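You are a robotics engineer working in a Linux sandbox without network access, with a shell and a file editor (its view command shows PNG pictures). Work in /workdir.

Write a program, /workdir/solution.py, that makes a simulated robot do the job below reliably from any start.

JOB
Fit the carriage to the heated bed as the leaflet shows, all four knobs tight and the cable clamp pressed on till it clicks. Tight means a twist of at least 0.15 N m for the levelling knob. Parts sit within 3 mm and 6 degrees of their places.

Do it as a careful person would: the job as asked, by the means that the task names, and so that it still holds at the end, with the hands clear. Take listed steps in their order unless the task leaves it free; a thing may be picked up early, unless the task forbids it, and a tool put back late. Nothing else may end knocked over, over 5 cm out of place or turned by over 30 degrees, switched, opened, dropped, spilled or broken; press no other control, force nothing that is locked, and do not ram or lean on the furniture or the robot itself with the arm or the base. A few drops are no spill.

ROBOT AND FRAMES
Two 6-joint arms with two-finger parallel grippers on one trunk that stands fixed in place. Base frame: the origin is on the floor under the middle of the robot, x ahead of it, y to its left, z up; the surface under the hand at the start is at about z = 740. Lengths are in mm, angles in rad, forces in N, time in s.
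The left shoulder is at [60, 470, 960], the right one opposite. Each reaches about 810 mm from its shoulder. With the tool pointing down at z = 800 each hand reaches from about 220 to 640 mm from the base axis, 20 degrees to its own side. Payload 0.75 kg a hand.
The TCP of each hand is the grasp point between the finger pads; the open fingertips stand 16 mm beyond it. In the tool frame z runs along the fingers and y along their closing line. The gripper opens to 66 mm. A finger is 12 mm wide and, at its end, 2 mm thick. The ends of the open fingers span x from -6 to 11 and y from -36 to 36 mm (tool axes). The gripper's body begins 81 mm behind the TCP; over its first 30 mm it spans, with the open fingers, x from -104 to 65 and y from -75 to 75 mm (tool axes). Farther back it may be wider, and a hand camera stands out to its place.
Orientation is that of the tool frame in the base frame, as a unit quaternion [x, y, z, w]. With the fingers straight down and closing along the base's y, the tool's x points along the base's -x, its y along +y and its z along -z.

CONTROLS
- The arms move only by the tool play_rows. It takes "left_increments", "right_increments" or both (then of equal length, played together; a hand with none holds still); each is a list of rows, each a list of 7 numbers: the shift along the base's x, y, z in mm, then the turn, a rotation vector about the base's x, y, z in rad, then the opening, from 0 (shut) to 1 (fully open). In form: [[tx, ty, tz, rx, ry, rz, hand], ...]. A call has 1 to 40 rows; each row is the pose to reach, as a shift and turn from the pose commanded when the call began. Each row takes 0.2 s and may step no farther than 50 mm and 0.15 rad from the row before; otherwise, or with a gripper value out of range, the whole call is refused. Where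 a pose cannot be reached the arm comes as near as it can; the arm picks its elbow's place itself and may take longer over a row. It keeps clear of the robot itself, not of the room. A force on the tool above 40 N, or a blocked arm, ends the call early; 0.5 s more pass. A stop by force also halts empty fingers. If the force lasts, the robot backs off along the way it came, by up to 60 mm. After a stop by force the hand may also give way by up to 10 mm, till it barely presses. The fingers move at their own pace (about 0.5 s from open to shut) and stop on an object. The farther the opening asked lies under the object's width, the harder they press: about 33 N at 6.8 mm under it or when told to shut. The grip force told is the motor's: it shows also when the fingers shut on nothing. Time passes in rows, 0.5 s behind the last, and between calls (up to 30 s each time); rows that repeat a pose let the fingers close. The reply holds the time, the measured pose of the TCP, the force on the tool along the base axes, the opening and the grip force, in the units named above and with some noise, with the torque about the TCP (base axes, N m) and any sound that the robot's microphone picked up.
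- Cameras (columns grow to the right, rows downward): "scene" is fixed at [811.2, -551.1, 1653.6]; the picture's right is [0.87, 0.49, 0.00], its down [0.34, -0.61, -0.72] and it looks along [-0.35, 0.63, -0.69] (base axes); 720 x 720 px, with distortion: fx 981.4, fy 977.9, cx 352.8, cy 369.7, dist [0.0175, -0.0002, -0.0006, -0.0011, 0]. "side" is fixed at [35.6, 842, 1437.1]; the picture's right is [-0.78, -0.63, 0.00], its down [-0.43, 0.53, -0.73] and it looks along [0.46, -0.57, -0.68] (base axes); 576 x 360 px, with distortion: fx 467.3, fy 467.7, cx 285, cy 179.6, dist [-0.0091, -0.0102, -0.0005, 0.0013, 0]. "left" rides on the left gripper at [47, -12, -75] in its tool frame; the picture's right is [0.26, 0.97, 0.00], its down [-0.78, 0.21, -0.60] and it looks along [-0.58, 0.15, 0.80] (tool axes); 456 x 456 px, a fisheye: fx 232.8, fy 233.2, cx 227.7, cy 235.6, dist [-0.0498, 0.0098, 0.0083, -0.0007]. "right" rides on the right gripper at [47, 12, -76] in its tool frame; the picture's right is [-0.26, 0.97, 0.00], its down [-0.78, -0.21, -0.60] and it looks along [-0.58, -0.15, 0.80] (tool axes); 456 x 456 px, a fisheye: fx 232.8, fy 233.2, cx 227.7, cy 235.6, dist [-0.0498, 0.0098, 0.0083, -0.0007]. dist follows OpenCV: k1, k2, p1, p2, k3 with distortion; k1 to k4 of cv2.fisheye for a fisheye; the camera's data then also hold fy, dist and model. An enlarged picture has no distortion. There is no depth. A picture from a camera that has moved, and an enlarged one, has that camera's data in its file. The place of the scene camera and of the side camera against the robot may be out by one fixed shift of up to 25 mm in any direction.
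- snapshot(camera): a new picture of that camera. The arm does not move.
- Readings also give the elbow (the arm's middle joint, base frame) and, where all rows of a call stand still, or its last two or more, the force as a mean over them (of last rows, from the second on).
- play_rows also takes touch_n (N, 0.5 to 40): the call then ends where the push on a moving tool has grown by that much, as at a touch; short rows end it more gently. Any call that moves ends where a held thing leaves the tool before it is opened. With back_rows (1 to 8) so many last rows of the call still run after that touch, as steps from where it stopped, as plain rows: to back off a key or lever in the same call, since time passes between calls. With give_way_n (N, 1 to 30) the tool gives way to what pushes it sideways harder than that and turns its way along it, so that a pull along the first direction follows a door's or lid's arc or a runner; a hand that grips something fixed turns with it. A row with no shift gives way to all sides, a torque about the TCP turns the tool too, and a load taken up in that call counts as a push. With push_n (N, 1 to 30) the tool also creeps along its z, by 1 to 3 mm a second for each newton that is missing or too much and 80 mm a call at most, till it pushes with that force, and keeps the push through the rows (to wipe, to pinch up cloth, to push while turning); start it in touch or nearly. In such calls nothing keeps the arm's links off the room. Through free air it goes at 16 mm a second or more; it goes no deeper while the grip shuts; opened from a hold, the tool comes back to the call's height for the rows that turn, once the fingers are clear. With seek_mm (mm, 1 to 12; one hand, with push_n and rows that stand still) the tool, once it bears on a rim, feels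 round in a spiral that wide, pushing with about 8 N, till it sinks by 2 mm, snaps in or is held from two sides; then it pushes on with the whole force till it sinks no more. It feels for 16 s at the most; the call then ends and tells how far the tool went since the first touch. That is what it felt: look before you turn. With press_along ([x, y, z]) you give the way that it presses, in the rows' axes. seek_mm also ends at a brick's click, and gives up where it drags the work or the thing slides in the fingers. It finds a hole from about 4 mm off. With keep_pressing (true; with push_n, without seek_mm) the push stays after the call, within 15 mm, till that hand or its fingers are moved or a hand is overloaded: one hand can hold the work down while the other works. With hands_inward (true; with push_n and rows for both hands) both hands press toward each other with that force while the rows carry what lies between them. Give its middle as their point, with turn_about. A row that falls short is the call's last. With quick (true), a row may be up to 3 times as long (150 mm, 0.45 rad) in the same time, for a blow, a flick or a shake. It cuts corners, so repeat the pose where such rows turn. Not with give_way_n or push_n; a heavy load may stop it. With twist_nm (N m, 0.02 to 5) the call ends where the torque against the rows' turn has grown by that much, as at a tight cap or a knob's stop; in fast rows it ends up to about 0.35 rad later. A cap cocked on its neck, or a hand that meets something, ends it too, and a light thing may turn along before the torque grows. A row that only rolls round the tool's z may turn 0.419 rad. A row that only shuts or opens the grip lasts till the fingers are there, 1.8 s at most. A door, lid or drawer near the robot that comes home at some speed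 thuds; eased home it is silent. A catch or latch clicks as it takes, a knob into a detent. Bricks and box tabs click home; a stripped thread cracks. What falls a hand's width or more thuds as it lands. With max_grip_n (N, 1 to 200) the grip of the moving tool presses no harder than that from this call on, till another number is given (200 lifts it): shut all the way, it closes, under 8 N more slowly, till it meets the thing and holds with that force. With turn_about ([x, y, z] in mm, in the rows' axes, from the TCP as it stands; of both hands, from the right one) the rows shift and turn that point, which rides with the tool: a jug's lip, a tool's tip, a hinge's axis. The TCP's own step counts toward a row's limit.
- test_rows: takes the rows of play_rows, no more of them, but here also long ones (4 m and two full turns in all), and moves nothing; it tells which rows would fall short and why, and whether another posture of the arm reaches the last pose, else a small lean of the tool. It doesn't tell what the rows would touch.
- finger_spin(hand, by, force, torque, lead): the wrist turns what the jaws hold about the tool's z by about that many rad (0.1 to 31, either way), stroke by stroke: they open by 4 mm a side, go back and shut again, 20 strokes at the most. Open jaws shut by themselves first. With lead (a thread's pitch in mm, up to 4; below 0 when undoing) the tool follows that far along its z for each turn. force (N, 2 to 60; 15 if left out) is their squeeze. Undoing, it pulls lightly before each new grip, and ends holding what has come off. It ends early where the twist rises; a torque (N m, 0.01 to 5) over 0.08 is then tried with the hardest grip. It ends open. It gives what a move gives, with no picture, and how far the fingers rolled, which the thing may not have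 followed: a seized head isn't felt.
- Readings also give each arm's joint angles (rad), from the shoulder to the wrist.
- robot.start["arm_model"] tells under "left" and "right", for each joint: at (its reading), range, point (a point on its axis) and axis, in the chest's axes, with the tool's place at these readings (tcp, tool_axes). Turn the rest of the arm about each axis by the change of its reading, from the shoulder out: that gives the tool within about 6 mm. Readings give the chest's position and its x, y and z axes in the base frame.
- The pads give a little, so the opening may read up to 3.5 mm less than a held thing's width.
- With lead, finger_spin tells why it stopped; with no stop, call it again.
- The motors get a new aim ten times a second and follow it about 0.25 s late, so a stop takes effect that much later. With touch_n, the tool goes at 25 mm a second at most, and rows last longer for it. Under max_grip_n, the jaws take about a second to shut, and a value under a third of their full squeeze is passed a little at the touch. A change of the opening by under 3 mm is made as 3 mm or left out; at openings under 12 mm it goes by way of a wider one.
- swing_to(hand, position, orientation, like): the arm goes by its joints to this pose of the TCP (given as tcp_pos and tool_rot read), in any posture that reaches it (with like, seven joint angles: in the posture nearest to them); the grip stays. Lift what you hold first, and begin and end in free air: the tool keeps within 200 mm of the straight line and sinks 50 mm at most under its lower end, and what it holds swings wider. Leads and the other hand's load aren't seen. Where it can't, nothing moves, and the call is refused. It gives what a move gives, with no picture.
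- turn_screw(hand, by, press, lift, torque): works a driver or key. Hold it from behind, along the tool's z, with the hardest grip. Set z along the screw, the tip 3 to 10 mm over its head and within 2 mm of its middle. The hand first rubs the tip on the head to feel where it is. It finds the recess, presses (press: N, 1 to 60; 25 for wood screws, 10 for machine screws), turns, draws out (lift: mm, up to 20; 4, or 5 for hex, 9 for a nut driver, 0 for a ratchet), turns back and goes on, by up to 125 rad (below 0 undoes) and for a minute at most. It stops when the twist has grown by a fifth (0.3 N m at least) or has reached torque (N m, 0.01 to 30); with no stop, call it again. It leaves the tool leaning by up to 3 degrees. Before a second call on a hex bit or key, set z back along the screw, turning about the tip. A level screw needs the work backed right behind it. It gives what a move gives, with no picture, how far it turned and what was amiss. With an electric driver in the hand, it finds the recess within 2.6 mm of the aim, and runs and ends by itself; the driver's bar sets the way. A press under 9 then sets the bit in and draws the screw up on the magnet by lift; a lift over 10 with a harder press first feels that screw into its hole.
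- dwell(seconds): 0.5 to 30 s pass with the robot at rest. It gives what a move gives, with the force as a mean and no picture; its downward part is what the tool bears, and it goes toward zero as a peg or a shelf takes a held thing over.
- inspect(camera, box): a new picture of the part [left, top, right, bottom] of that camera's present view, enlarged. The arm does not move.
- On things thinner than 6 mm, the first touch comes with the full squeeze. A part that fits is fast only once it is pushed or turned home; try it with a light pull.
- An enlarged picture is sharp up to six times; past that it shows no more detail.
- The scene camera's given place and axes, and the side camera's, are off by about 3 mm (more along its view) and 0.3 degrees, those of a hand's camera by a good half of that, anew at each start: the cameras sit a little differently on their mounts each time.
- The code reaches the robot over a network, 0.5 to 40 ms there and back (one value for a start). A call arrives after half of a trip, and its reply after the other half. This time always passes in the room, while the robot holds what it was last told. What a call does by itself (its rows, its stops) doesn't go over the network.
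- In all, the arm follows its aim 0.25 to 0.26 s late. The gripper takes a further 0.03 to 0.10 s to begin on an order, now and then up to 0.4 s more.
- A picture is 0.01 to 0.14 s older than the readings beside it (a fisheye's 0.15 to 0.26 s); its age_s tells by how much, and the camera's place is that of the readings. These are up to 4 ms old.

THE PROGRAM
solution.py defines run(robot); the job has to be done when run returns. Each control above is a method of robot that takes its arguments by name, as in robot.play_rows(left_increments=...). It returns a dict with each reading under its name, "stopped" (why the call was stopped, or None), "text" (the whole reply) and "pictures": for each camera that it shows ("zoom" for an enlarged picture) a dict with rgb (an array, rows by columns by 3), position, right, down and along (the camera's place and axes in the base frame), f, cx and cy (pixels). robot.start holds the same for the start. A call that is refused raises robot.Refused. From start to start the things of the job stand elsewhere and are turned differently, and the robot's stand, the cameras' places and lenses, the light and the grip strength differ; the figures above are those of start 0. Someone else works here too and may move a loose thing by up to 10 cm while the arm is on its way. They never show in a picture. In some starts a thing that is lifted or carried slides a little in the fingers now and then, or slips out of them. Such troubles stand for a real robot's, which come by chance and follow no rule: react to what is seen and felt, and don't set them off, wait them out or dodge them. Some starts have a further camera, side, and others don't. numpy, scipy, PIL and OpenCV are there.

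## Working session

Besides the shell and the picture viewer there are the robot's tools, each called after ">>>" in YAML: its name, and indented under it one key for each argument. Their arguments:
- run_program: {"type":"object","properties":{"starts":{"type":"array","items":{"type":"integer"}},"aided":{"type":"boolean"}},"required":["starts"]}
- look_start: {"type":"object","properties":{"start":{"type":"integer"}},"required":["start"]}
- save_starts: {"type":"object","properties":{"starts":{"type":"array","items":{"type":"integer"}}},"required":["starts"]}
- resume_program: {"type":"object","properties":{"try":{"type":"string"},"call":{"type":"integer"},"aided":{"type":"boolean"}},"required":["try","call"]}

Start 0 reads:
clock: 0.0
left_tcp_pos: [342.4, 306.2, 1002.1]
left_tool_rot: [0.001, 1.0, 0.003, -0.004]
left_ft_force: [-0.7, -0.5, 0.3]
left_ft_torque: [0.03, 0.06, 0.0]
left_grip_width: 65.9
left_grasp_force: 0.0
left_joint angles: [0.525, -0.082, 0.0, 1.859, 0.002, 1.374, 0.522]
left_elbow: [90.1, 452.1, 1264.1]
right_tcp_pos: [352.0, -32.2, 974.6]
right_tool_rot: [-0.003, 1.0, -0.004, -0.005]
right_ft_force: [-0.1, -0.1, 0.4]
right_ft_torque: [-0.07, 0.0, -0.05]
right_grip_width: 65.9
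right_grasp_force: 0.0
right_joint angles: [0.981, 0.651, 0.0, 0.881, 0.005, 1.623, 0.976]
right_elbow: [187.1, -280.0, 1163.0]
chest position: [0.0, -0.0, 960.0]
chest axes: [[1.0, 0.0, 0.0], [0.0, 1.0, 0.0], [0.0, 0.0, 1.0]]
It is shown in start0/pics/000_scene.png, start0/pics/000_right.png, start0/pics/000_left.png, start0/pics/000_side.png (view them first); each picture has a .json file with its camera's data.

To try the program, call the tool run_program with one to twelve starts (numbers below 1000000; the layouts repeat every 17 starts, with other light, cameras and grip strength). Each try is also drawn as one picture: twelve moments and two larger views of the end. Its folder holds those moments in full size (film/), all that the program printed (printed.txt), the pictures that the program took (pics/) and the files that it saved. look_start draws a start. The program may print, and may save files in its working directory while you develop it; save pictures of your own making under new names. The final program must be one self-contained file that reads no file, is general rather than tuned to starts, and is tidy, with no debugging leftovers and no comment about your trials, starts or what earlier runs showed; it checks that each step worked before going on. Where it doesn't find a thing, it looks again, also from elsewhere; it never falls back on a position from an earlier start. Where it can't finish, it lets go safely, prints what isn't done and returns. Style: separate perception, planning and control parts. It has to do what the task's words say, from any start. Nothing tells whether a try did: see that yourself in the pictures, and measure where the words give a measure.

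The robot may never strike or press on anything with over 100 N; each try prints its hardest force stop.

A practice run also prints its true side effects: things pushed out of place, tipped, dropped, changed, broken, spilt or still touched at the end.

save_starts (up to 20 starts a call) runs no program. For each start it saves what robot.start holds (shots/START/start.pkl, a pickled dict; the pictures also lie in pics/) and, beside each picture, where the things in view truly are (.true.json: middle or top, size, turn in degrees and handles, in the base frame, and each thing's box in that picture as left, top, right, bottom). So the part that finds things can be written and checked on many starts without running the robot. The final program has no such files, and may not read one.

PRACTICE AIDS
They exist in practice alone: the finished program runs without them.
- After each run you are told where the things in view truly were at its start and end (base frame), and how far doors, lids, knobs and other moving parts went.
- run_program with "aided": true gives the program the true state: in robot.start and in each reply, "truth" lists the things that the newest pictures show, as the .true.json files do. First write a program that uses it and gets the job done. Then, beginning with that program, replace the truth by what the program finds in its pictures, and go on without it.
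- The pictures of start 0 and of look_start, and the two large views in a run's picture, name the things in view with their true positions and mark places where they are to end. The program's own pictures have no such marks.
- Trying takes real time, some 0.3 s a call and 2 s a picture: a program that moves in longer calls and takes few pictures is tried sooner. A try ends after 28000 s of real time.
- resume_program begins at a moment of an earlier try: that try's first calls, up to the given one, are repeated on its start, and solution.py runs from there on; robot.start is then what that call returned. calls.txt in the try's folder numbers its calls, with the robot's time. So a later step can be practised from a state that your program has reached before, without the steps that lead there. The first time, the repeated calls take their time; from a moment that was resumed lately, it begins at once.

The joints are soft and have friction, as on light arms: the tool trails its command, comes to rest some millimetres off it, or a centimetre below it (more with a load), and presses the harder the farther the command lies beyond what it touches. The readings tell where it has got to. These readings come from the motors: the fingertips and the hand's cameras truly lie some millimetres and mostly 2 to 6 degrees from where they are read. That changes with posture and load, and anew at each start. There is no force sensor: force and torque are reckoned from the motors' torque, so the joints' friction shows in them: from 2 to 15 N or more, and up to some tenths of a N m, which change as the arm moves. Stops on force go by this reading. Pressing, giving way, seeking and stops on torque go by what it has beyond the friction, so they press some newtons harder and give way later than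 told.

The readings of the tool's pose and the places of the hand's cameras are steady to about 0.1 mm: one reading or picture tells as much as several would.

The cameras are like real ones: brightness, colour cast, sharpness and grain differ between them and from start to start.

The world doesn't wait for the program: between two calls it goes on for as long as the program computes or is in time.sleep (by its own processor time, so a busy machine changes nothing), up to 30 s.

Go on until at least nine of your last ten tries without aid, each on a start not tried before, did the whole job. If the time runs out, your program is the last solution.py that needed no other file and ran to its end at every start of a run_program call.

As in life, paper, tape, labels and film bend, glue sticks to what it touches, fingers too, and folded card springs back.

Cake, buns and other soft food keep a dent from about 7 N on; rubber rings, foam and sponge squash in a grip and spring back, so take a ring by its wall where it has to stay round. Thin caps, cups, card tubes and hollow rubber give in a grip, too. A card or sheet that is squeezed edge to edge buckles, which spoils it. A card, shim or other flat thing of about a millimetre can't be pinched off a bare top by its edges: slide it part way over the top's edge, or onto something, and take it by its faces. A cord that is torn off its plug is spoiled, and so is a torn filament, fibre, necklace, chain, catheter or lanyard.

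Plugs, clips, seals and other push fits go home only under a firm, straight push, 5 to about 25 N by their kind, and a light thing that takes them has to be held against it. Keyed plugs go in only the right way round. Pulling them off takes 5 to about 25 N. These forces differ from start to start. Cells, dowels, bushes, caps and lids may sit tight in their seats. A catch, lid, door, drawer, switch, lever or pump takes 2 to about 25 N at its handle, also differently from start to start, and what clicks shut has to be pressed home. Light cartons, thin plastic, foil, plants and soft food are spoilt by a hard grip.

```bash
cd /workdir; ls -laR . | head -60; cat start0/pics/*.json; nproc; free -g; python3 -V
```

```text
.:
total 16
drwxr-xr-x  4 agent agent 4096 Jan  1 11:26 .
drwxr-xr-x 22 root  root  4096 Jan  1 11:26 ..
drwxr-xr-x  2 agent agent 4096 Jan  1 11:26 pics
drwxr-xr-x  3 agent agent 4096 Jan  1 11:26 start0

./pics:
total 8
drwxr-xr-x 2 agent agent 4096 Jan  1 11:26 .
drwxr-xr-x 4 agent agent 4096 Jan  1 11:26 ..

./start0:
total 12
drwxr-xr-x 3 agent agent 4096 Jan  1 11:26 .
drwxr-xr-x 4 agent agent 4096 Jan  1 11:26 ..
drwxr-xr-x 2 agent agent 4096 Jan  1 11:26 pics

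./start0/pics:
total 1644
drwxr-xr-x 2 agent agent   4096 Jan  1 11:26 .
drwxr-xr-x 3 agent agent   4096 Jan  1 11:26 ..
-rw-r--r-- 1 agent agent    273 Jan  1  1970 000_left.json
-rw-r--r-- 1 agent agent 264393 Jan  1  1970 000_left.png
-rw-r--r-- 1 agent agent    274 Jan  1  1970 000_right.json
-rw-r--r-- 1 agent agent 258189 Jan  1  1970 000_right.png
-rw-r--r-- 1 agent agent    276 Jan  1  1970 000_scene.json
-rw-r--r-- 1 agent agent 803655 Jan  1  1970 000_scene.png
-rw-r--r-- 1 agent agent    276 Jan  1  1970 000_side.json
-rw-r--r-- 1 agent agent 322743 Jan  1  1970 000_side.png
{"position": [296.5, 294.2, 1078.6], "right": [-0.2549, 0.9669, 0.0064], "down": [0.7815, 0.2021, 0.5901], "along": [0.5695, 0.1554, -0.8072], "f": 232.8, "cx": 227.7, "cy": 235.6, "fy": 233.2, "dist": [-0.0498, 0.0098, 0.0083, -0.0007], "model": "fisheye", "age_s": 0.218}{"position": [305.1, -19.7, 1050.3], "right": [0.251, 0.9679, -0.0108], "down": [0.7832, -0.1965, 0.5899], "along": [0.5689, -0.1565, -0.8074], "f": 232.8, "cx": 227.7, "cy": 235.6, "fy": 233.2, "dist": [-0.0498, 0.0098, 0.0083, -0.0007], "model": "fisheye", "age_s": 0.212}{"position": [811.2, -551.1, 1653.6], "right": [0.8745, 0.4851, 0.0], "down": [0.3363, -0.6063, -0.7206], "along": [-0.3495, 0.6302, -0.6933], "f": 981.4, "cx": 352.8, "cy": 369.7, "fy": 977.9, "dist": [0.0175, -0.0002, -0.0006, -0.0011, 0], "model": "radial", "age_s": 0.089}{"position": [35.6, 842.0, 1437.1], "right": [-0.7787, -0.6274, 0.0], "down": [-0.4291, 0.5326, -0.7296], "along": [0.4577, -0.5681, -0.6839], "f": 467.3, "cx": 285.0, "cy": 179.6, "fy": 467.7, "dist": [-0.0091, -0.0102, -0.0005, 0.0013, 0], "model": "radial", "age_s": 0.092}2
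               total        used        free      shared  buff/cache   available
Mem:               3           0           3           0           0           3
Swap:              0           0           0
Python 3.13.15
```

View /workdir/start0/pics/000_scene.png

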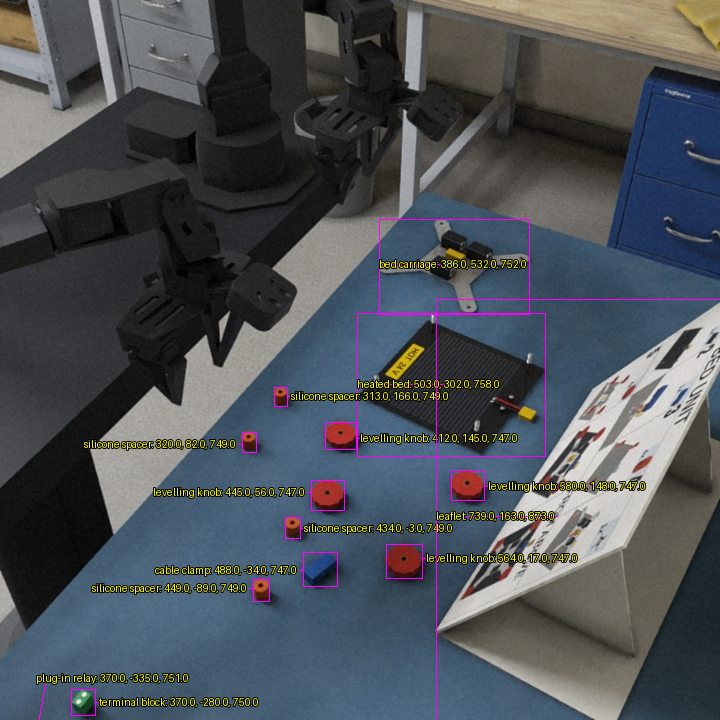

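View /workdir/start0/pics/000_right.png

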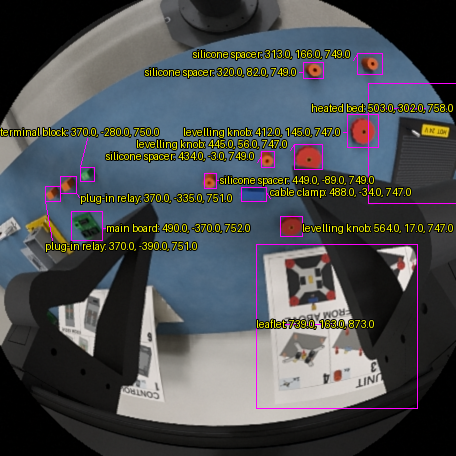

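View /workdir/start0/pics/000_left.png

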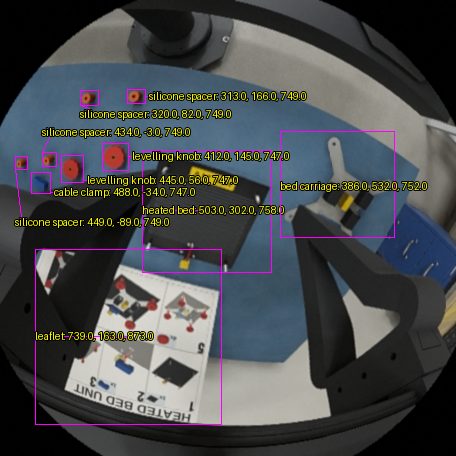

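View /workdir/start0/pics/000_side.png

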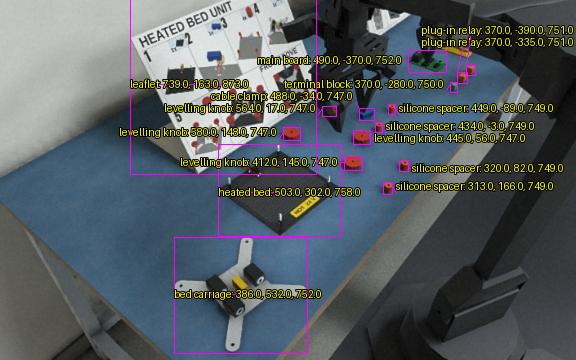

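>>> save_starts:
  starts: [0,1,2,3,4,5,6,7,8,9,10,11,12,13,14,15,16]

```text
shots/0: start.pkl, pics/000_scene.true.json, pics/000_right.true.json, pics/000_left.true.json, pics/000_side.true.json
shots/1: start.pkl, pics/000_scene.true.json, pics/000_right.true.json, pics/000_left.true.json, pics/000_side.true.json
shots/2: start.pkl, pics/000_scene.true.json, pics/000_right.true.json, pics/000_left.true.json, pics/000_side.true.json
shots/3: start.pkl, pics/000_scene.true.json, pics/000_right.true.json, pics/000_left.true.json, pics/000_side.true.json
shots/4: start.pkl, pics/000_scene.true.json, pics/000_right.true.json, pics/000_left.true.json, pics/000_side.true.json
shots/5: start.pkl, pics/000_scene.true.json, pics/000_right.true.json, pics/000_left.true.json, pics/000_side.true.json
shots/6: start.pkl, pics/000_scene.true.json, pics/000_right.true.json, pics/000_left.true.json, pics/000_side.true.json
shots/7: start.pkl, pics/000_scene.true.json, pics/000_right.true.json, pics/000_left.true.json, pics/000_side.true.json
shots/8: start.pkl, pics/000_scene.true.json, pics/000_right.true.json, pics/000_left.true.json, pics/000_side.true.json
shots/9: start.pkl, pics/000_scene.true.json, pics/000_right.true.json, pics/000_left.true.json, pics/000_side.true.json
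shots/10: start.pkl, pics/000_scene.true.json, pics/000_right.true.json, pics/000_left.true.json, pics/000_side.true.json
shots/11: start.pkl, pics/000_scene.true.json, pics/000_right.true.json, pics/000_left.true.json, pics/000_side.true.json
shots/12: start.pkl, pics/000_scene.true.json, pics/000_right.true.json, pics/000_left.true.json, pics/000_side.true.json
shots/13: start.pkl, pics/000_scene.true.json, pics/000_right.true.json, pics/000_left.true.json, pics/000_side.true.json
shots/14: start.pkl, pics/000_scene.true.json, pics/000_right.true.json, pics/000_left.true.json, pics/000_side.true.json
shots/15: start.pkl, pics/000_scene.true.json, pics/000_right.true.json, pics/000_left.true.json, pics/000_side.true.json
shots/16: start.pkl, pics/000_scene.true.json, pics/000_right.true.json, pics/000_left.true.json, pics/000_side.true.json
```

```bash
cd /workdir; ls -R shots | head -40; ls pics | head
```

```text
shots:
0
1
10
11
12
13
14
15
16
2
3
4
5
6
7
8
9

shots/0:
pics
start.pkl

shots/0/pics:
000_left.json
000_left.png
000_left.true.json
000_right.json
000_right.png
000_right.true.json
000_scene.json
000_scene.png
000_scene.true.json
000_side.json
000_side.png
000_side.true.json

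shots/1:
pics
start.pkl
```

```bash
cd /workdir; cat shots/0/pics/000_scene.true.json; echo; python3 -c "
import pickle
s=pickle.load(open('shots/0/start.pkl','rb'))
for k,v in s.items():
    if k=='pictures':
        for c,p in v.items(): print(c,{a:(b if a!='rgb' else b.shape) for a,b in p.items()})
    else: print(k,':',v)
"; python3 -c "import cv2,scipy,numpy;print(cv2.__version__,scipy.__version__,numpy.__version__)"; pip list 2>/dev/null
```

```text
{"time_s": 0.0, "things": [{"name": "heated bed", "centre": [503.0, 302.0, 758.0], "size": [180.0, 206.0, 36.0], "yaw": -94.0, "tilt": 0, "foot_top_z": [740.0, 776.0], "box": [357, 313, 545, 456]}, {"name": "bed carriage", "centre": [386.0, 532.0, 752.0], "size": [166.0, 166.0, 25.0], "yaw": -99.0, "tilt": 0, "foot_top_z": [740.0, 765.0], "box": [379, 219, 529, 314]}, {"name": "silicone spacer", "centre": [313.0, 166.0, 749.0], "size": [16.0, 16.0, 18.0], "yaw": -112.0, "tilt": 0, "foot_top_z": [740.0, 758.0], "box": [274, 387, 287, 406]}, {"name": "silicone spacer", "centre": [434.0, -3.0, 749.0], "size": [16.0, 16.0, 18.0], "yaw": -124.0, "tilt": 0, "foot_top_z": [740.0, 758.0], "box": [285, 517, 300, 538]}, {"name": "silicone spacer", "centre": [320.0, 82.0, 749.0], "size": [16.0, 16.0, 18.0], "yaw": -88.0, "tilt": 0, "foot_top_z": [740.0, 758.0], "box": [242, 432, 256, 452]}, {"name": "silicone spacer", "centre": [449.0, -89.0, 749.0], "size": [16.0, 16.0, 18.0], "yaw": -85.0, "tilt": 0, "foot_top_z": [740.0, 758.0], "box": [253, 579, 269, 601]}, {"name": "cable clamp", "centre": [488.0, -34.0, 747.0], "size": [36.0, 16.0, 14.0], "yaw": -107.0, "tilt": 0, "foot_top_z": [740.0, 754.0], "box": [303, 552, 337, 586]}, {"name": "levelling knob", "centre": [412.0, 145.0, 747.0], "size": [37.0, 37.0, 14.0], "yaw": -99.0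, "tilt": 0, "foot_top_z": [740.0, 754.0], "box": [325, 422, 356, 449]}, {"name": "levelling knob", "centre": [445.0, 56.0, 747.0], "size": [37.0, 37.0, 14.0], "yaw": -111.0, "tilt": 0, "foot_top_z": [740.0, 754.0], "box": [311, 480, 344, 510]}, {"name": "levelling knob", "centre": [580.0, 148.0, 747.0], "size": [37.0, 37.0, 14.0], "yaw": -74.0, "tilt": 0, "foot_top_z": [740.0, 754.0], "box": [451, 470, 484, 500]}, {"name": "levelling knob", "centre": [564.0, 17.0, 747.0], "size": [37.0, 37.0, 14.0], "yaw": -63.0, "tilt": 0, "foot_top_z": [740.0, 754.0], "box": [386, 544, 422, 578]}, {"name": "terminal block", "centre": [370.0, -280.0, 750.0], "size": [16.0, 12.0, 21.0], "yaw": -90.0, "tilt": 0, "foot_top_z": [740.0, 761.0], "box": [71, 689, 95, 715]}, {"name": "plug-in relay", "centre": [370.0, -335.0, 751.0], "size": [19.0, 15.0, 23.0], "yaw": -90.0, "tilt": 0, "foot_top_z": [740.0, 763.0], "box": [36, 734, 54, 741]}, {"name": "plug-in relay", "centre": [370.0, -390.0, 751.0], "size": [19.0, 15.0, 23.0], "yaw": -90.0, "tilt": 0, "foot_top_z": [740.0, 763.0]}, {"name": "main board", "centre": [490.0, -370.0, 752.0], "size": [58.0, 92.0, 24.0], "yaw": -90.0, "tilt": 0, "foot_top_z": [740.0, 764.0]}, {"name": "leaflet", "centre": [739.0, 163.0, 873.0], "size": [420.0, 193.0, 265.0], "yaw": -93.0, "tilt": 0, "foot_top_z": [740.0, 1005.0], "box": [436, 299, 725, 730]}]}
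stopped : None
text : clock: 0.0
left_tcp_pos: [342.4, 306.2, 1002.1]
left_tool_rot: [0.001, 1.0, 0.003, -0.004]
left_ft_force: [-0.7, -0.5, 0.3]
left_ft_torque: [0.03, 0.06, 0.0]
left_grip_width: 65.9
left_grasp_force: 0.0
left_joint angles: [0.525, -0.082, 0.0, 1.859, 0.002, 1.374, 0.522]
left_elbow: [90.1, 452.1, 1264.1]
right_tcp_pos: [352.0, -32.2, 974.6]
right_tool_rot: [-0.003, 1.0, -0.004, -0.005]
right_ft_force: [-0.1, -0.1, 0.4]
right_ft_torque: [-0.07, 0.0, -0.05]
right_grip_width: 65.9
right_grasp_force: 0.0
right_joint angles: [0.981, 0.651, 0.0, 0.881, 0.005, 1.623, 0.976]
right_elbow: [187.1, -280.0, 1163.0]
chest position: [0.0, -0.0, 960.0]
chest axes: [[1.0, 0.0, 0.0], [0.0, 1.0, 0.0], [0.0, 0.0, 1.0]]
clock : 0.0
left_tcp_pos : [342.4, 306.2, 1002.1]
left_tool_rot : [0.001, 1.0, 0.003, -0.004]
left_ft_force : [-0.7, -0.5, 0.3]
left_ft_torque : [0.03, 0.06, 0.0]
left_grip_width : 65.9
left_grasp_force : 0.0
left_joint angles : [0.525, -0.082, 0.0, 1.859, 0.002, 1.374, 0.522]
left_elbow : [90.1, 452.1, 1264.1]
right_tcp_pos : [352.0, -32.2, 974.6]
right_tool_rot : [-0.003, 1.0, -0.004, -0.005]
right_ft_force : [-0.1, -0.1, 0.4]
right_ft_torque : [-0.07, 0.0, -0.05]
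right_grip_width : 65.9
right_grasp_force : 0.0
right_joint angles : [0.981, 0.651, 0.0, 0.881, 0.005, 1.623, 0.976]
right_elbow : [187.1, -280.0, 1163.0]
chest position : [0.0, -0.0, 960.0]
chest axes : [[1.0, 0.0, 0.0], [0.0, 1.0, 0.0], [0.0, 0.0, 1.0]]
scene {'position': array([ 811.2, -551.1, 1653.6]), 'right': array([0.8745, 0.4851, 0.    ]), 'down': array([ 0.3363, -0.6063, -0.7206]), 'along': array([-0.3495,  0.6302, -0.6933]), 'f': 981.4, 'cx': 352.8, 'cy': 369.7, 'fy': 977.9, 'dist': array([ 0.0175, -0.0002, -0.0006, -0.0011,  0.    ]), 'model': 'radial', 'age_s': 0.089, 'rgb': (720, 720, 3)}
right {'position': array([ 305.1,  -19.7, 1050.3]), 'right': array([ 0.251 ,  0.9679, -0.0108]), 'down': array([ 0.7832, -0.1965,  0.5899]), 'along': array([ 0.5689, -0.1565, -0.8074]), 'f': 232.8, 'cx': 227.7, 'cy': 235.6, 'fy': 233.2, 'dist': array([-0.0498,  0.0098,  0.0083, -0.0007]), 'model': 'fisheye', 'age_s': 0.212, 'rgb': (456, 456, 3)}
left {'position': array([ 296.5,  294.2, 1078.6]), 'right': array([-0.2549,  0.9669,  0.0064]), 'down': array([0.7815, 0.2021, 0.5901]), 'along': array([ 0.5695,  0.1554, -0.8072]), 'f': 232.8, 'cx': 227.7, 'cy': 235.6, 'fy': 233.2, 'dist': array([-0.0498,  0.0098,  0.0083, -0.0007]), 'model': 'fisheye', 'age_s': 0.218, 'rgb': (456, 456, 3)}
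side {'position': array([  35.6,  842. , 1437.1]), 'right': array([-0.7787, -0.6274,  0.    ]), 'down': array([-0.4291,  0.5326, -0.7296]), 'along': array([ 0.4577, -0.5681, -0.6839]), 'f': 467.3, 'cx': 285.0, 'cy': 179.6, 'fy': 467.7, 'dist': array([-0.0091, -0.0102, -0.0005,  0.0013,  0.    ]), 'model': 'radial', 'age_s': 0.092, 'rgb': (360, 576, 3)}
arm_model : {'left': {'at': [0.52465, -0.08133, 0.0, 1.8593, 0.00105, 1.37392, 0.52238], 'range': [[-3.05433, 3.05433], [-1.81514, 1.22173], [0.0, 0.0], [0.03491, 3.10669], [-3.05433, 3.05433], [-1.8326, 2.19911], [-3.05433, 3.05433]], 'point': [[60.0, 470.0, -48.0], [60.0, 470.0, 0.0], [60.0, 470.0, 0.0], [90.3, 452.5, 303.8], [259.7, 354.4, 262.7], [344.4, 305.4, 242.1], [343.4, 305.9, 137.4]], 'axis': [[0.0, 0.0, -1.0], [0.5009, 0.8655, 0.0], [0.0, 0.0, 0.0], [0.5009, 0.8655, 0.0], [-0.847, 0.4902, 0.2058], [0.5008, 0.8656, -0.001], [0.0096, -0.0044, 0.9999]], 'slides': [False, False, False, False, False, False, False], 'tcp': [342.5, 306.3, 42.4], 'tool_axes': [[-1.0, 0.0014, 0.0088], [0.0014, 1.0, 0.0044], [-0.0088, 0.0044, -1.0]]}, 'right': {'at': [0.9814, 0.65048, 0.0, 0.88157, 0.00454, 1.62281, 0.97616], 'range': [[-3.05433, 3.05433], [-1.81514, 1.22173], [0.0, 0.0], [0.03491, 3.10669], [-3.05433, 3.05433], [-1.8326, 2.19911], [-3.05433, 3.05433]], 'point': [[60.0, -470.0, -48.1], [60.0, -470.0, 0.0], [60.0, -470.0, 0.0], [187.3, -279.6, 202.7], [298.4, -113.4, 210.4], [354.0, -30.4, 214.3], [352.8, -31.3, 109.5]], 'axis': [[0.0, 0.0, 1.0], [-0.8313, 0.5559, 0.0], [0.0, 0.0, 0.0], [-0.8313, 0.5559, 0.0], [0.5554, 0.8307, 0.0387], [-0.8314, 0.5557, 0.0046], [-0.0112, -0.0085, -0.9999]], 'slides': [False, False, False, False, False, False, False], 'tcp': [351.8, -32.1, 14.5], 'tool_axes': [[-0.9999, -0.0047, 0.0104],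 [-0.0047, 1.0, -0.0084], [-0.0104, -0.0084, -0.9999]]}}
4.12.0 1.16.1 2.3.5
```

```bash
cd /workdir; mkdir -p v; python3 -c "
from PIL import Image
for name,ids in (('a',range(0,6)),('b',range(6,12)),('c',range(12,17))):
    W=Image.new('RGB',(1800,1200))
    for k,i in enumerate(ids):
        W.paste(Image.open(f'shots/{i}/pics/000_scene.png').resize((600,600)),((k%3)*600,(k//3)*600))
    W.save(f'v/scenes_{name}.png')
"
```

```text
(no output)
```

View /workdir/v/scenes_a.png

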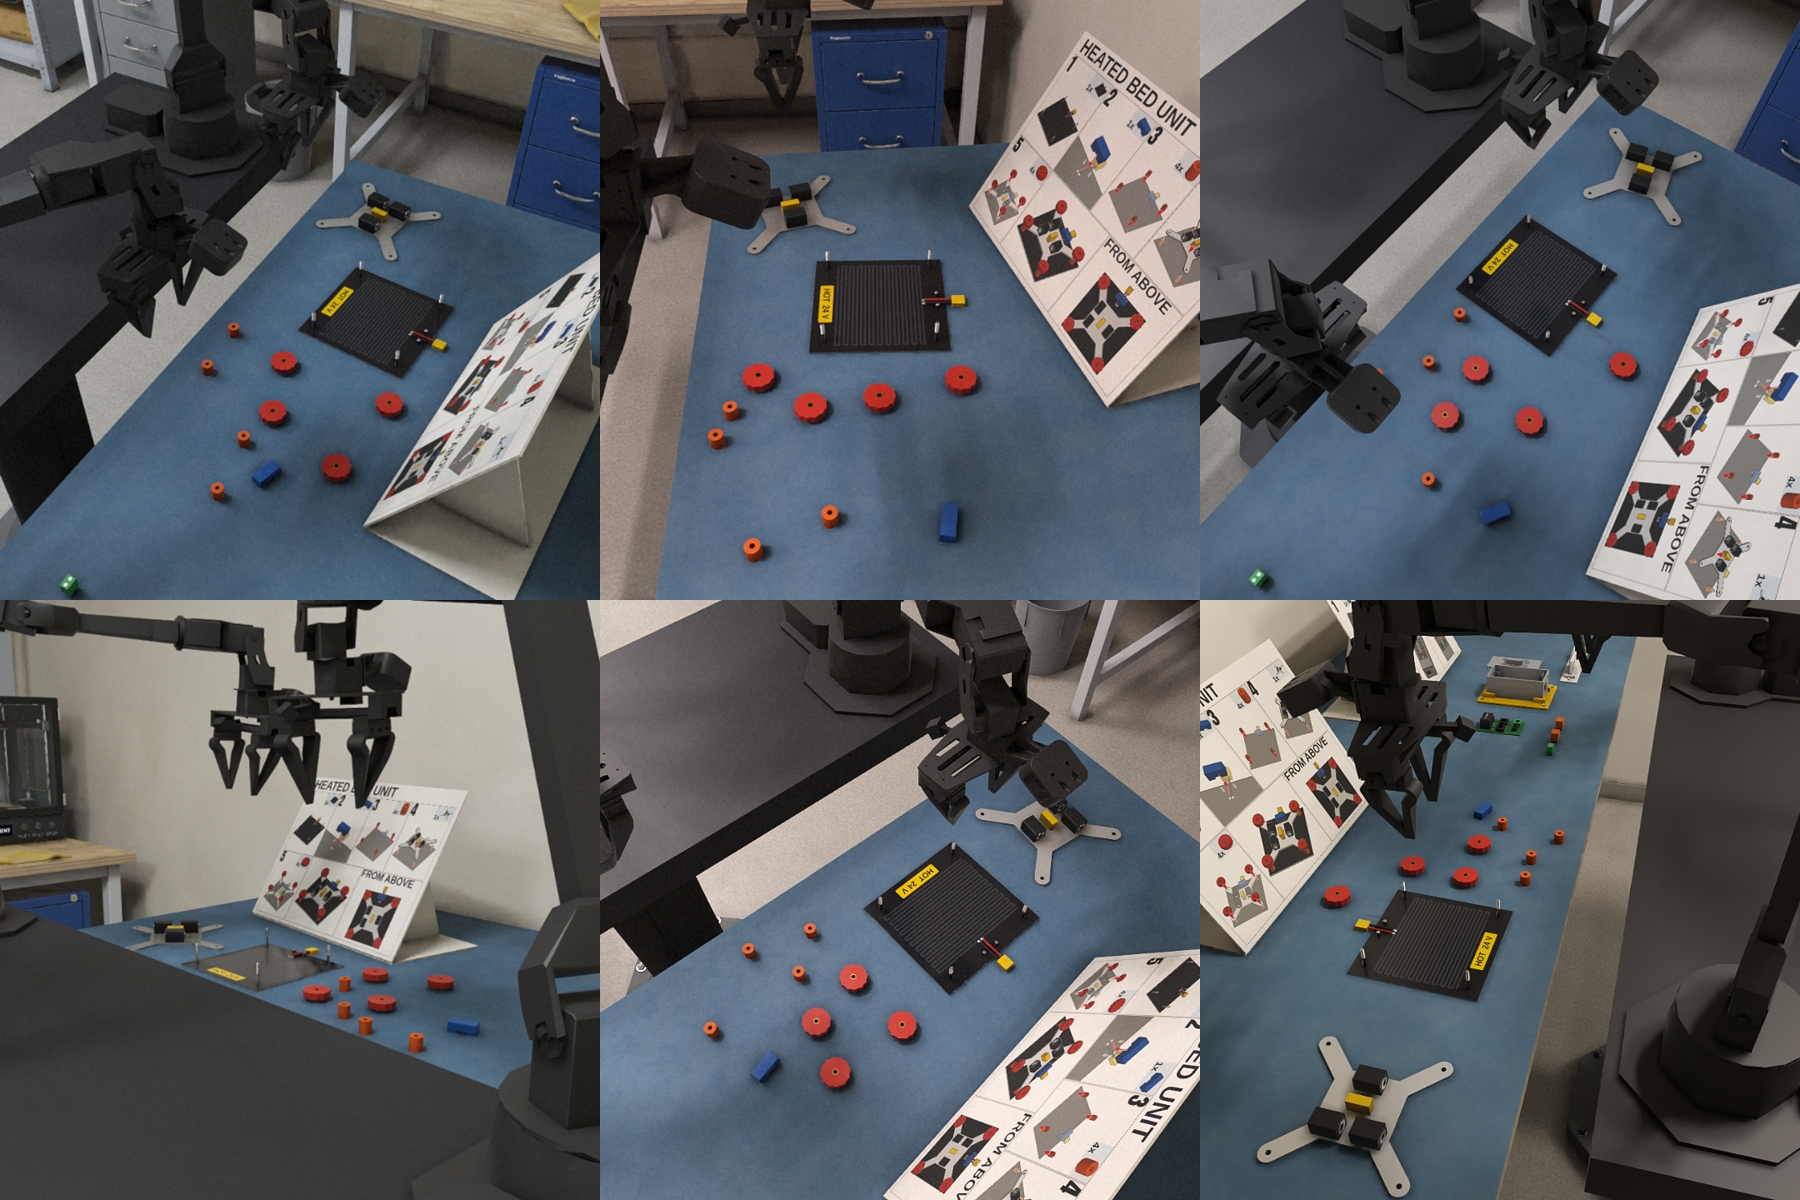

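```bash
cd /workdir; python3 -c "
import json,glob,pickle,numpy as np
for i in range(17):
    T={}
    for f in glob.glob(f'shots/{i}/pics/*.true.json'):
        for t in json.load(open(f))['things']:
            T[(t['name'],tuple(t['centre']))]=t
    s=pickle.load(open(f'shots/{i}/start.pkl','rb'))
    print(i,list(s['pictures']),s['pictures']['scene']['position'],s['left_tcp_pos'],s['right_tcp_pos'],s['arm_model']['left']['point'][1],s['chest position'])
    for n in ['heated bed','bed carriage','cable clamp','leaflet','silicone spacer','levelling knob']:
        print('   ',n,[(int(t['centre'][0]),int(t['centre'][1]))+((int(t['yaw']),) if n[0] in 'hbc' or n=='leaflet' else ()) for k,t in T.items() if k[0]==n], [ (t['size'],t['foot_top_z']) for k,t in T.items() if k[0]==n][0] if i<2 else '')
"
```

```text
0 ['scene', 'right', 'left', 'side'] [ 811.2 -551.1 1653.6] [342.4, 306.2, 1002.1] [352.0, -32.2, 974.6] [60.0, 470.0, 0.0] [0.0, -0.0, 960.0]
    heated bed [(503, 302, -94)] ([180.0, 206.0, 36.0], [740.0, 776.0])
    bed carriage [(386, 532, -99)] ([166.0, 166.0, 25.0], [740.0, 765.0])
    cable clamp [(488, -34, -107)] ([36.0, 16.0, 14.0], [740.0, 754.0])
    leaflet [(739, 163, -93)] ([420.0, 193.0, 265.0], [740.0, 1005.0])
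    silicone spacer [(313, 166), (434, -3), (320, 82), (449, -89)] ([16.0, 16.0, 18.0], [740.0, 758.0])
    levelling knob [(412, 145), (445, 56), (580, 148), (564, 17)] ([37.0, 37.0, 14.0], [740.0, 754.0])
1 ['scene', 'right', 'left', 'side'] [ 440.8 -398.8 1408.6] [401.9, 402.2, 1004.7] [289.4, -19.1, 1042.8] [60.0, 470.0, 0.0] [-0.1, -0.1, 960.1]
    heated bed [(516, 291, -94)] ([180.0, 206.0, 36.0], [740.0, 776.0])
    bed carriage [(383, 510, -76)] ([166.0, 166.0, 25.0], [740.0, 765.0])
    cable clamp [(546, -42, -104)] ([36.0, 16.0, 14.0], [740.0, 754.0])
    leaflet [(803, 314, -77)] ([420.0, 193.0, 265.0], [740.0, 1005.0])
    silicone spacer [(317, 120), (304, 82), (427, -25), (351, -54)] ([16.0, 16.0, 18.0], [740.0, 758.0])
    levelling knob [(409, 117), (347, 168), (489, 123), (589, 141)] ([37.0, 37.0, 14.0], [740.0, 754.0])
2 ['scene', 'right', 'left', 'side'] [ 621.  -159.2 1602.5] [353.2, 322.1, 1012.9] [344.9, -78.1, 967.7] [60.0, 470.0, 0.0] [-0.0, 0.2, 959.9]
    heated bed [(410, 269, -92)] 
    bed carriage [(421, 550, -75)] 
    cable clamp [(554, -46, -123)] 
    leaflet [] 
    silicone spacer [(341, 150), (353, 63), (309, 3), (459, -66)] 
    levelling knob [(413, 95), (422, 15), (577, 227), (518, 79)] 
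3 ['scene', 'right', 'left', 'side'] [-334.4 -643.2 1113.7] [438.7, 306.9, 1025.0] [286.0, -48.3, 1041.2] [60.0, 470.0, 0.0] [0.1, 0.1, 960.0]
    heated bed [(470, 287, -89)] 
    bed carriage [(452, 516, -127)] 
    cable clamp [(459, -89, -71)] 
    leaflet [(736, 351, -98)] 
    silicone spacer [(467, 120), (387, 44), (367, -11), (371, -87)] 
    levelling knob [(411, 119), (446, 32), (533, 123), (576, 36)] 
4 ['scene', 'right', 'left', 'side'] [ 738.3  -48.  1579.7] [437.2, 328.9, 982.5] [284.6, -55.5, 1040.9] [60.0, 470.0, 0.0] [-0.0, -0.1, 960.0]
    heated bed [(456, 311, -88)] 
    bed carriage [(420, 532, -95)] 
    cable clamp [(463, -22, -76)] 
    leaflet [(744, 220, -83)] 
    silicone spacer [(342, 135), (386, 85), (314, 52), (379, -49)] 
    levelling knob [(438, 138), (457, 63), (531, 146), (526, 42)] 
5 ['scene', 'right', 'left', 'side'] [ 196.6  933.6 1420.1] [402.9, 375.3, 1027.2] [288.5, -23.3, 1049.8] [60.0, 470.0, 0.0] [0.0, -0.0, 959.9]
    heated bed [(443, 281, -92)] 
    bed carriage [(427, 555, -91)] 
    cable clamp [(444, -44, -107)] 
    leaflet [] 
    silicone spacer [(334, 125), (336, 70), (402, -9), (303, 6)] 
    levelling knob [(423, 143), (426, 55), (595, 231), (511, 135)] 
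6 ['scene', 'right', 'left', 'side'] [ -55.  -217.4 1465.6] [403.2, 323.0, 1028.5] [345.8, -75.6, 1013.0] [60.0, 470.0, 0.0] [-0.0, 0.1, 959.8]
    heated bed [(474, 298, -82)] 
    bed carriage [(491, 553, -81)] 
    cable clamp [(475, -76, -78)] 
    leaflet [(741, 235, -96)] 
    silicone spacer [(396, 85), (291, 104), (446, 34), (329, -11)] 
    levelling knob [(357, 157), (432, 139), (584, 101), (512, 26)] 
7 ['scene', 'right', 'left', 'side'] [  25.6 -263.  1460.1] [377.3, 305.4, 1005.5] [338.1, -103.8, 991.6] [60.0, 470.0, 0.0] [0.0, 0.1, 960.2]
    heated bed [(422, 272, -86)] 
    bed carriage [(390, 538, -114)] 
    cable clamp [(542, -39, -60)] 
    leaflet [(732, 183, -80)] 
    silicone spacer [(386, 110), (340, 91), (445, -37), (307, -59)] 
    levelling knob [(434, 122), (434, 44), (551, 103), (494, 28)] 
8 ['scene', 'right', 'left', 'side'] [  75.3  872.4 1493.1] [350.2, 228.7, 1076.9] [352.5, -30.6, 968.6] [60.0, 470.0, 0.0] [-0.1, 0.2, 960.2]
    heated bed [(480, 286, -109)] 
    bed carriage [(480, 548, -125)] 
    cable clamp [(523, -73, -63)] 
    leaflet [] 
    silicone spacer [(310, 183), (492, 103), (308, 38), (345, 37)] 
    levelling knob [(424, 106), (450, 43), (585, 121), (525, 24)] 
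9 ['scene', 'right', 'left', 'side'] [ 781.9  -83.9 1522.8] [370.2, 364.5, 977.6] [353.3, -12.4, 965.0] [60.0, 470.0, 0.0] [0.1, 0.1, 960.0]
    heated bed [(421, 270, -96)] 
    bed carriage [(425, 541, -73)] 
    cable clamp [(514, 29, -110)] 
    leaflet [(759, 292, -77)] 
    silicone spacer [(314, 137), (314, 91), (421, -15), (383, 67)] 
    levelling knob [(424, 116), (437, 59), (500, 119), (562, 115)] 
10 ['scene', 'right', 'left', 'side'] [ 159.4 -539.9 1174. ] [354.3, 222.3, 1075.1] [351.7, -42.3, 1017.7] [60.0, 470.0, 0.0] [0.0, -0.2, 960.1]
    heated bed [(413, 277, -88)] 
    bed carriage [(376, 536, -95)] 
    cable clamp [(515, -19, -106)] 
    leaflet [] 
    silicone spacer [(339, 129), (309, 39), (395, 2), (369, 91)] 
    levelling knob [(432, 105), (452, 36), (590, 237), (604, 72)] 
11 ['scene', 'right', 'left', 'side'] [ 199.4 -489.8 1180.7] [353.4, 223.2, 1010.2] [288.6, -27.8, 1053.3] [60.0, 470.0, 0.0] [-0.1, -0.1, 960.2]
    heated bed [(416, 296, -101)] 
    bed carriage [(398, 541, -102)] 
    cable clamp [(593, -49, -125)] 
    leaflet [] 
    silicone spacer [(497, 68), (352, 57), (418, 7), (291, -67)] 
    levelling knob [(433, 110), (421, 53), (628, 143), (552, 118)] 
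12 ['scene', 'right', 'left', 'side'] [ 353.8 -434.2 1397.3] [428.3, 347.5, 1051.3] [287.8, -35.3, 1073.0] [60.0, 470.0, 0.0] [0.0, -0.1, 960.3]
    heated bed [(426, 304, -87)] 
    bed carriage [(436, 539, -99)] 
    cable clamp [(409, -21, -83)] 
    leaflet [(714, 203, -81)] 
    silicone spacer [(369, 101), (364, 40), (301, -17), (374, -74)] 
    levelling knob [(415, 105), (314, 156), (525, 139), (477, 67)] 
13 ['scene', 'right', 'left', 'side'] [ 309.7 -756.9 1473. ] [450.7, 337.1, 1038.2] [289.3, -19.8, 1069.2] [60.0, 470.0, 0.0] [0.1, -0.2, 960.0]
    heated bed [(492, 277, -87)] 
    bed carriage [(481, 513, -109)] 
    cable clamp [(501, 51, -60)] 
    leaflet [(806, 275, -79)] 
    silicone spacer [(388, 155), (319, 51), (303, 128), (424, -56)] 
    levelling knob [(339, 174), (426, 79), (523, 119), (586, 89)] 
14 ['scene', 'right', 'left', 'side'] [ -86.9 -457.8 1072. ] [391.5, 244.6, 1047.5] [351.8, -38.1, 996.5] [60.0, 470.0, 0.0] [-0.1, -0.0, 960.1]
    heated bed [(488, 266, -91)] 
    bed carriage [(434, 550, -108)] 
    cable clamp [(530, -53, -113)] 
    leaflet [(749, 371, -77)] 
    silicone spacer [(287, 135), (393, 145), (366, 1), (307, 86)] 
    levelling knob [(345, 156), (419, 15), (426, 94), (533, 9)] 
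15 ['scene', 'right', 'left', 'side'] [ 384.5 -429.9 1394.8] [370.2, 302.5, 1054.7] [289.6, -7.6, 1051.1] [60.0, 470.0, 0.0] [-0.1, 0.0, 960.1]
    heated bed [(413, 300, -79)] 
    bed carriage [(461, 560, -108)] 
    cable clamp [(534, -30, -112)] 
    leaflet [] 
    silicone spacer [(306, 114), (372, 70), (300, 33), (434, -12)] 
    levelling knob [(434, 120), (428, 46), (573, 188), (507, 53)] 
16 ['scene', 'right', 'left', 'side'] [  77.2  816.8 1496. ] [369.3, 264.0, 985.7] [350.7, -48.2, 990.3] [60.0, 470.0, 0.0] [-0.0, 0.0, 960.1]
    heated bed [(472, 296, -98)] 
    bed carriage [(481, 538, -83)] 
    cable clamp [(478, 55, -87)] 
    leaflet [] 
    silicone spacer [(314, 170), (354, 66), (440, -43), (300, -11)] 
    levelling knob [(421, 110), (410, 23), (541, 113), (604, 112)] 
```

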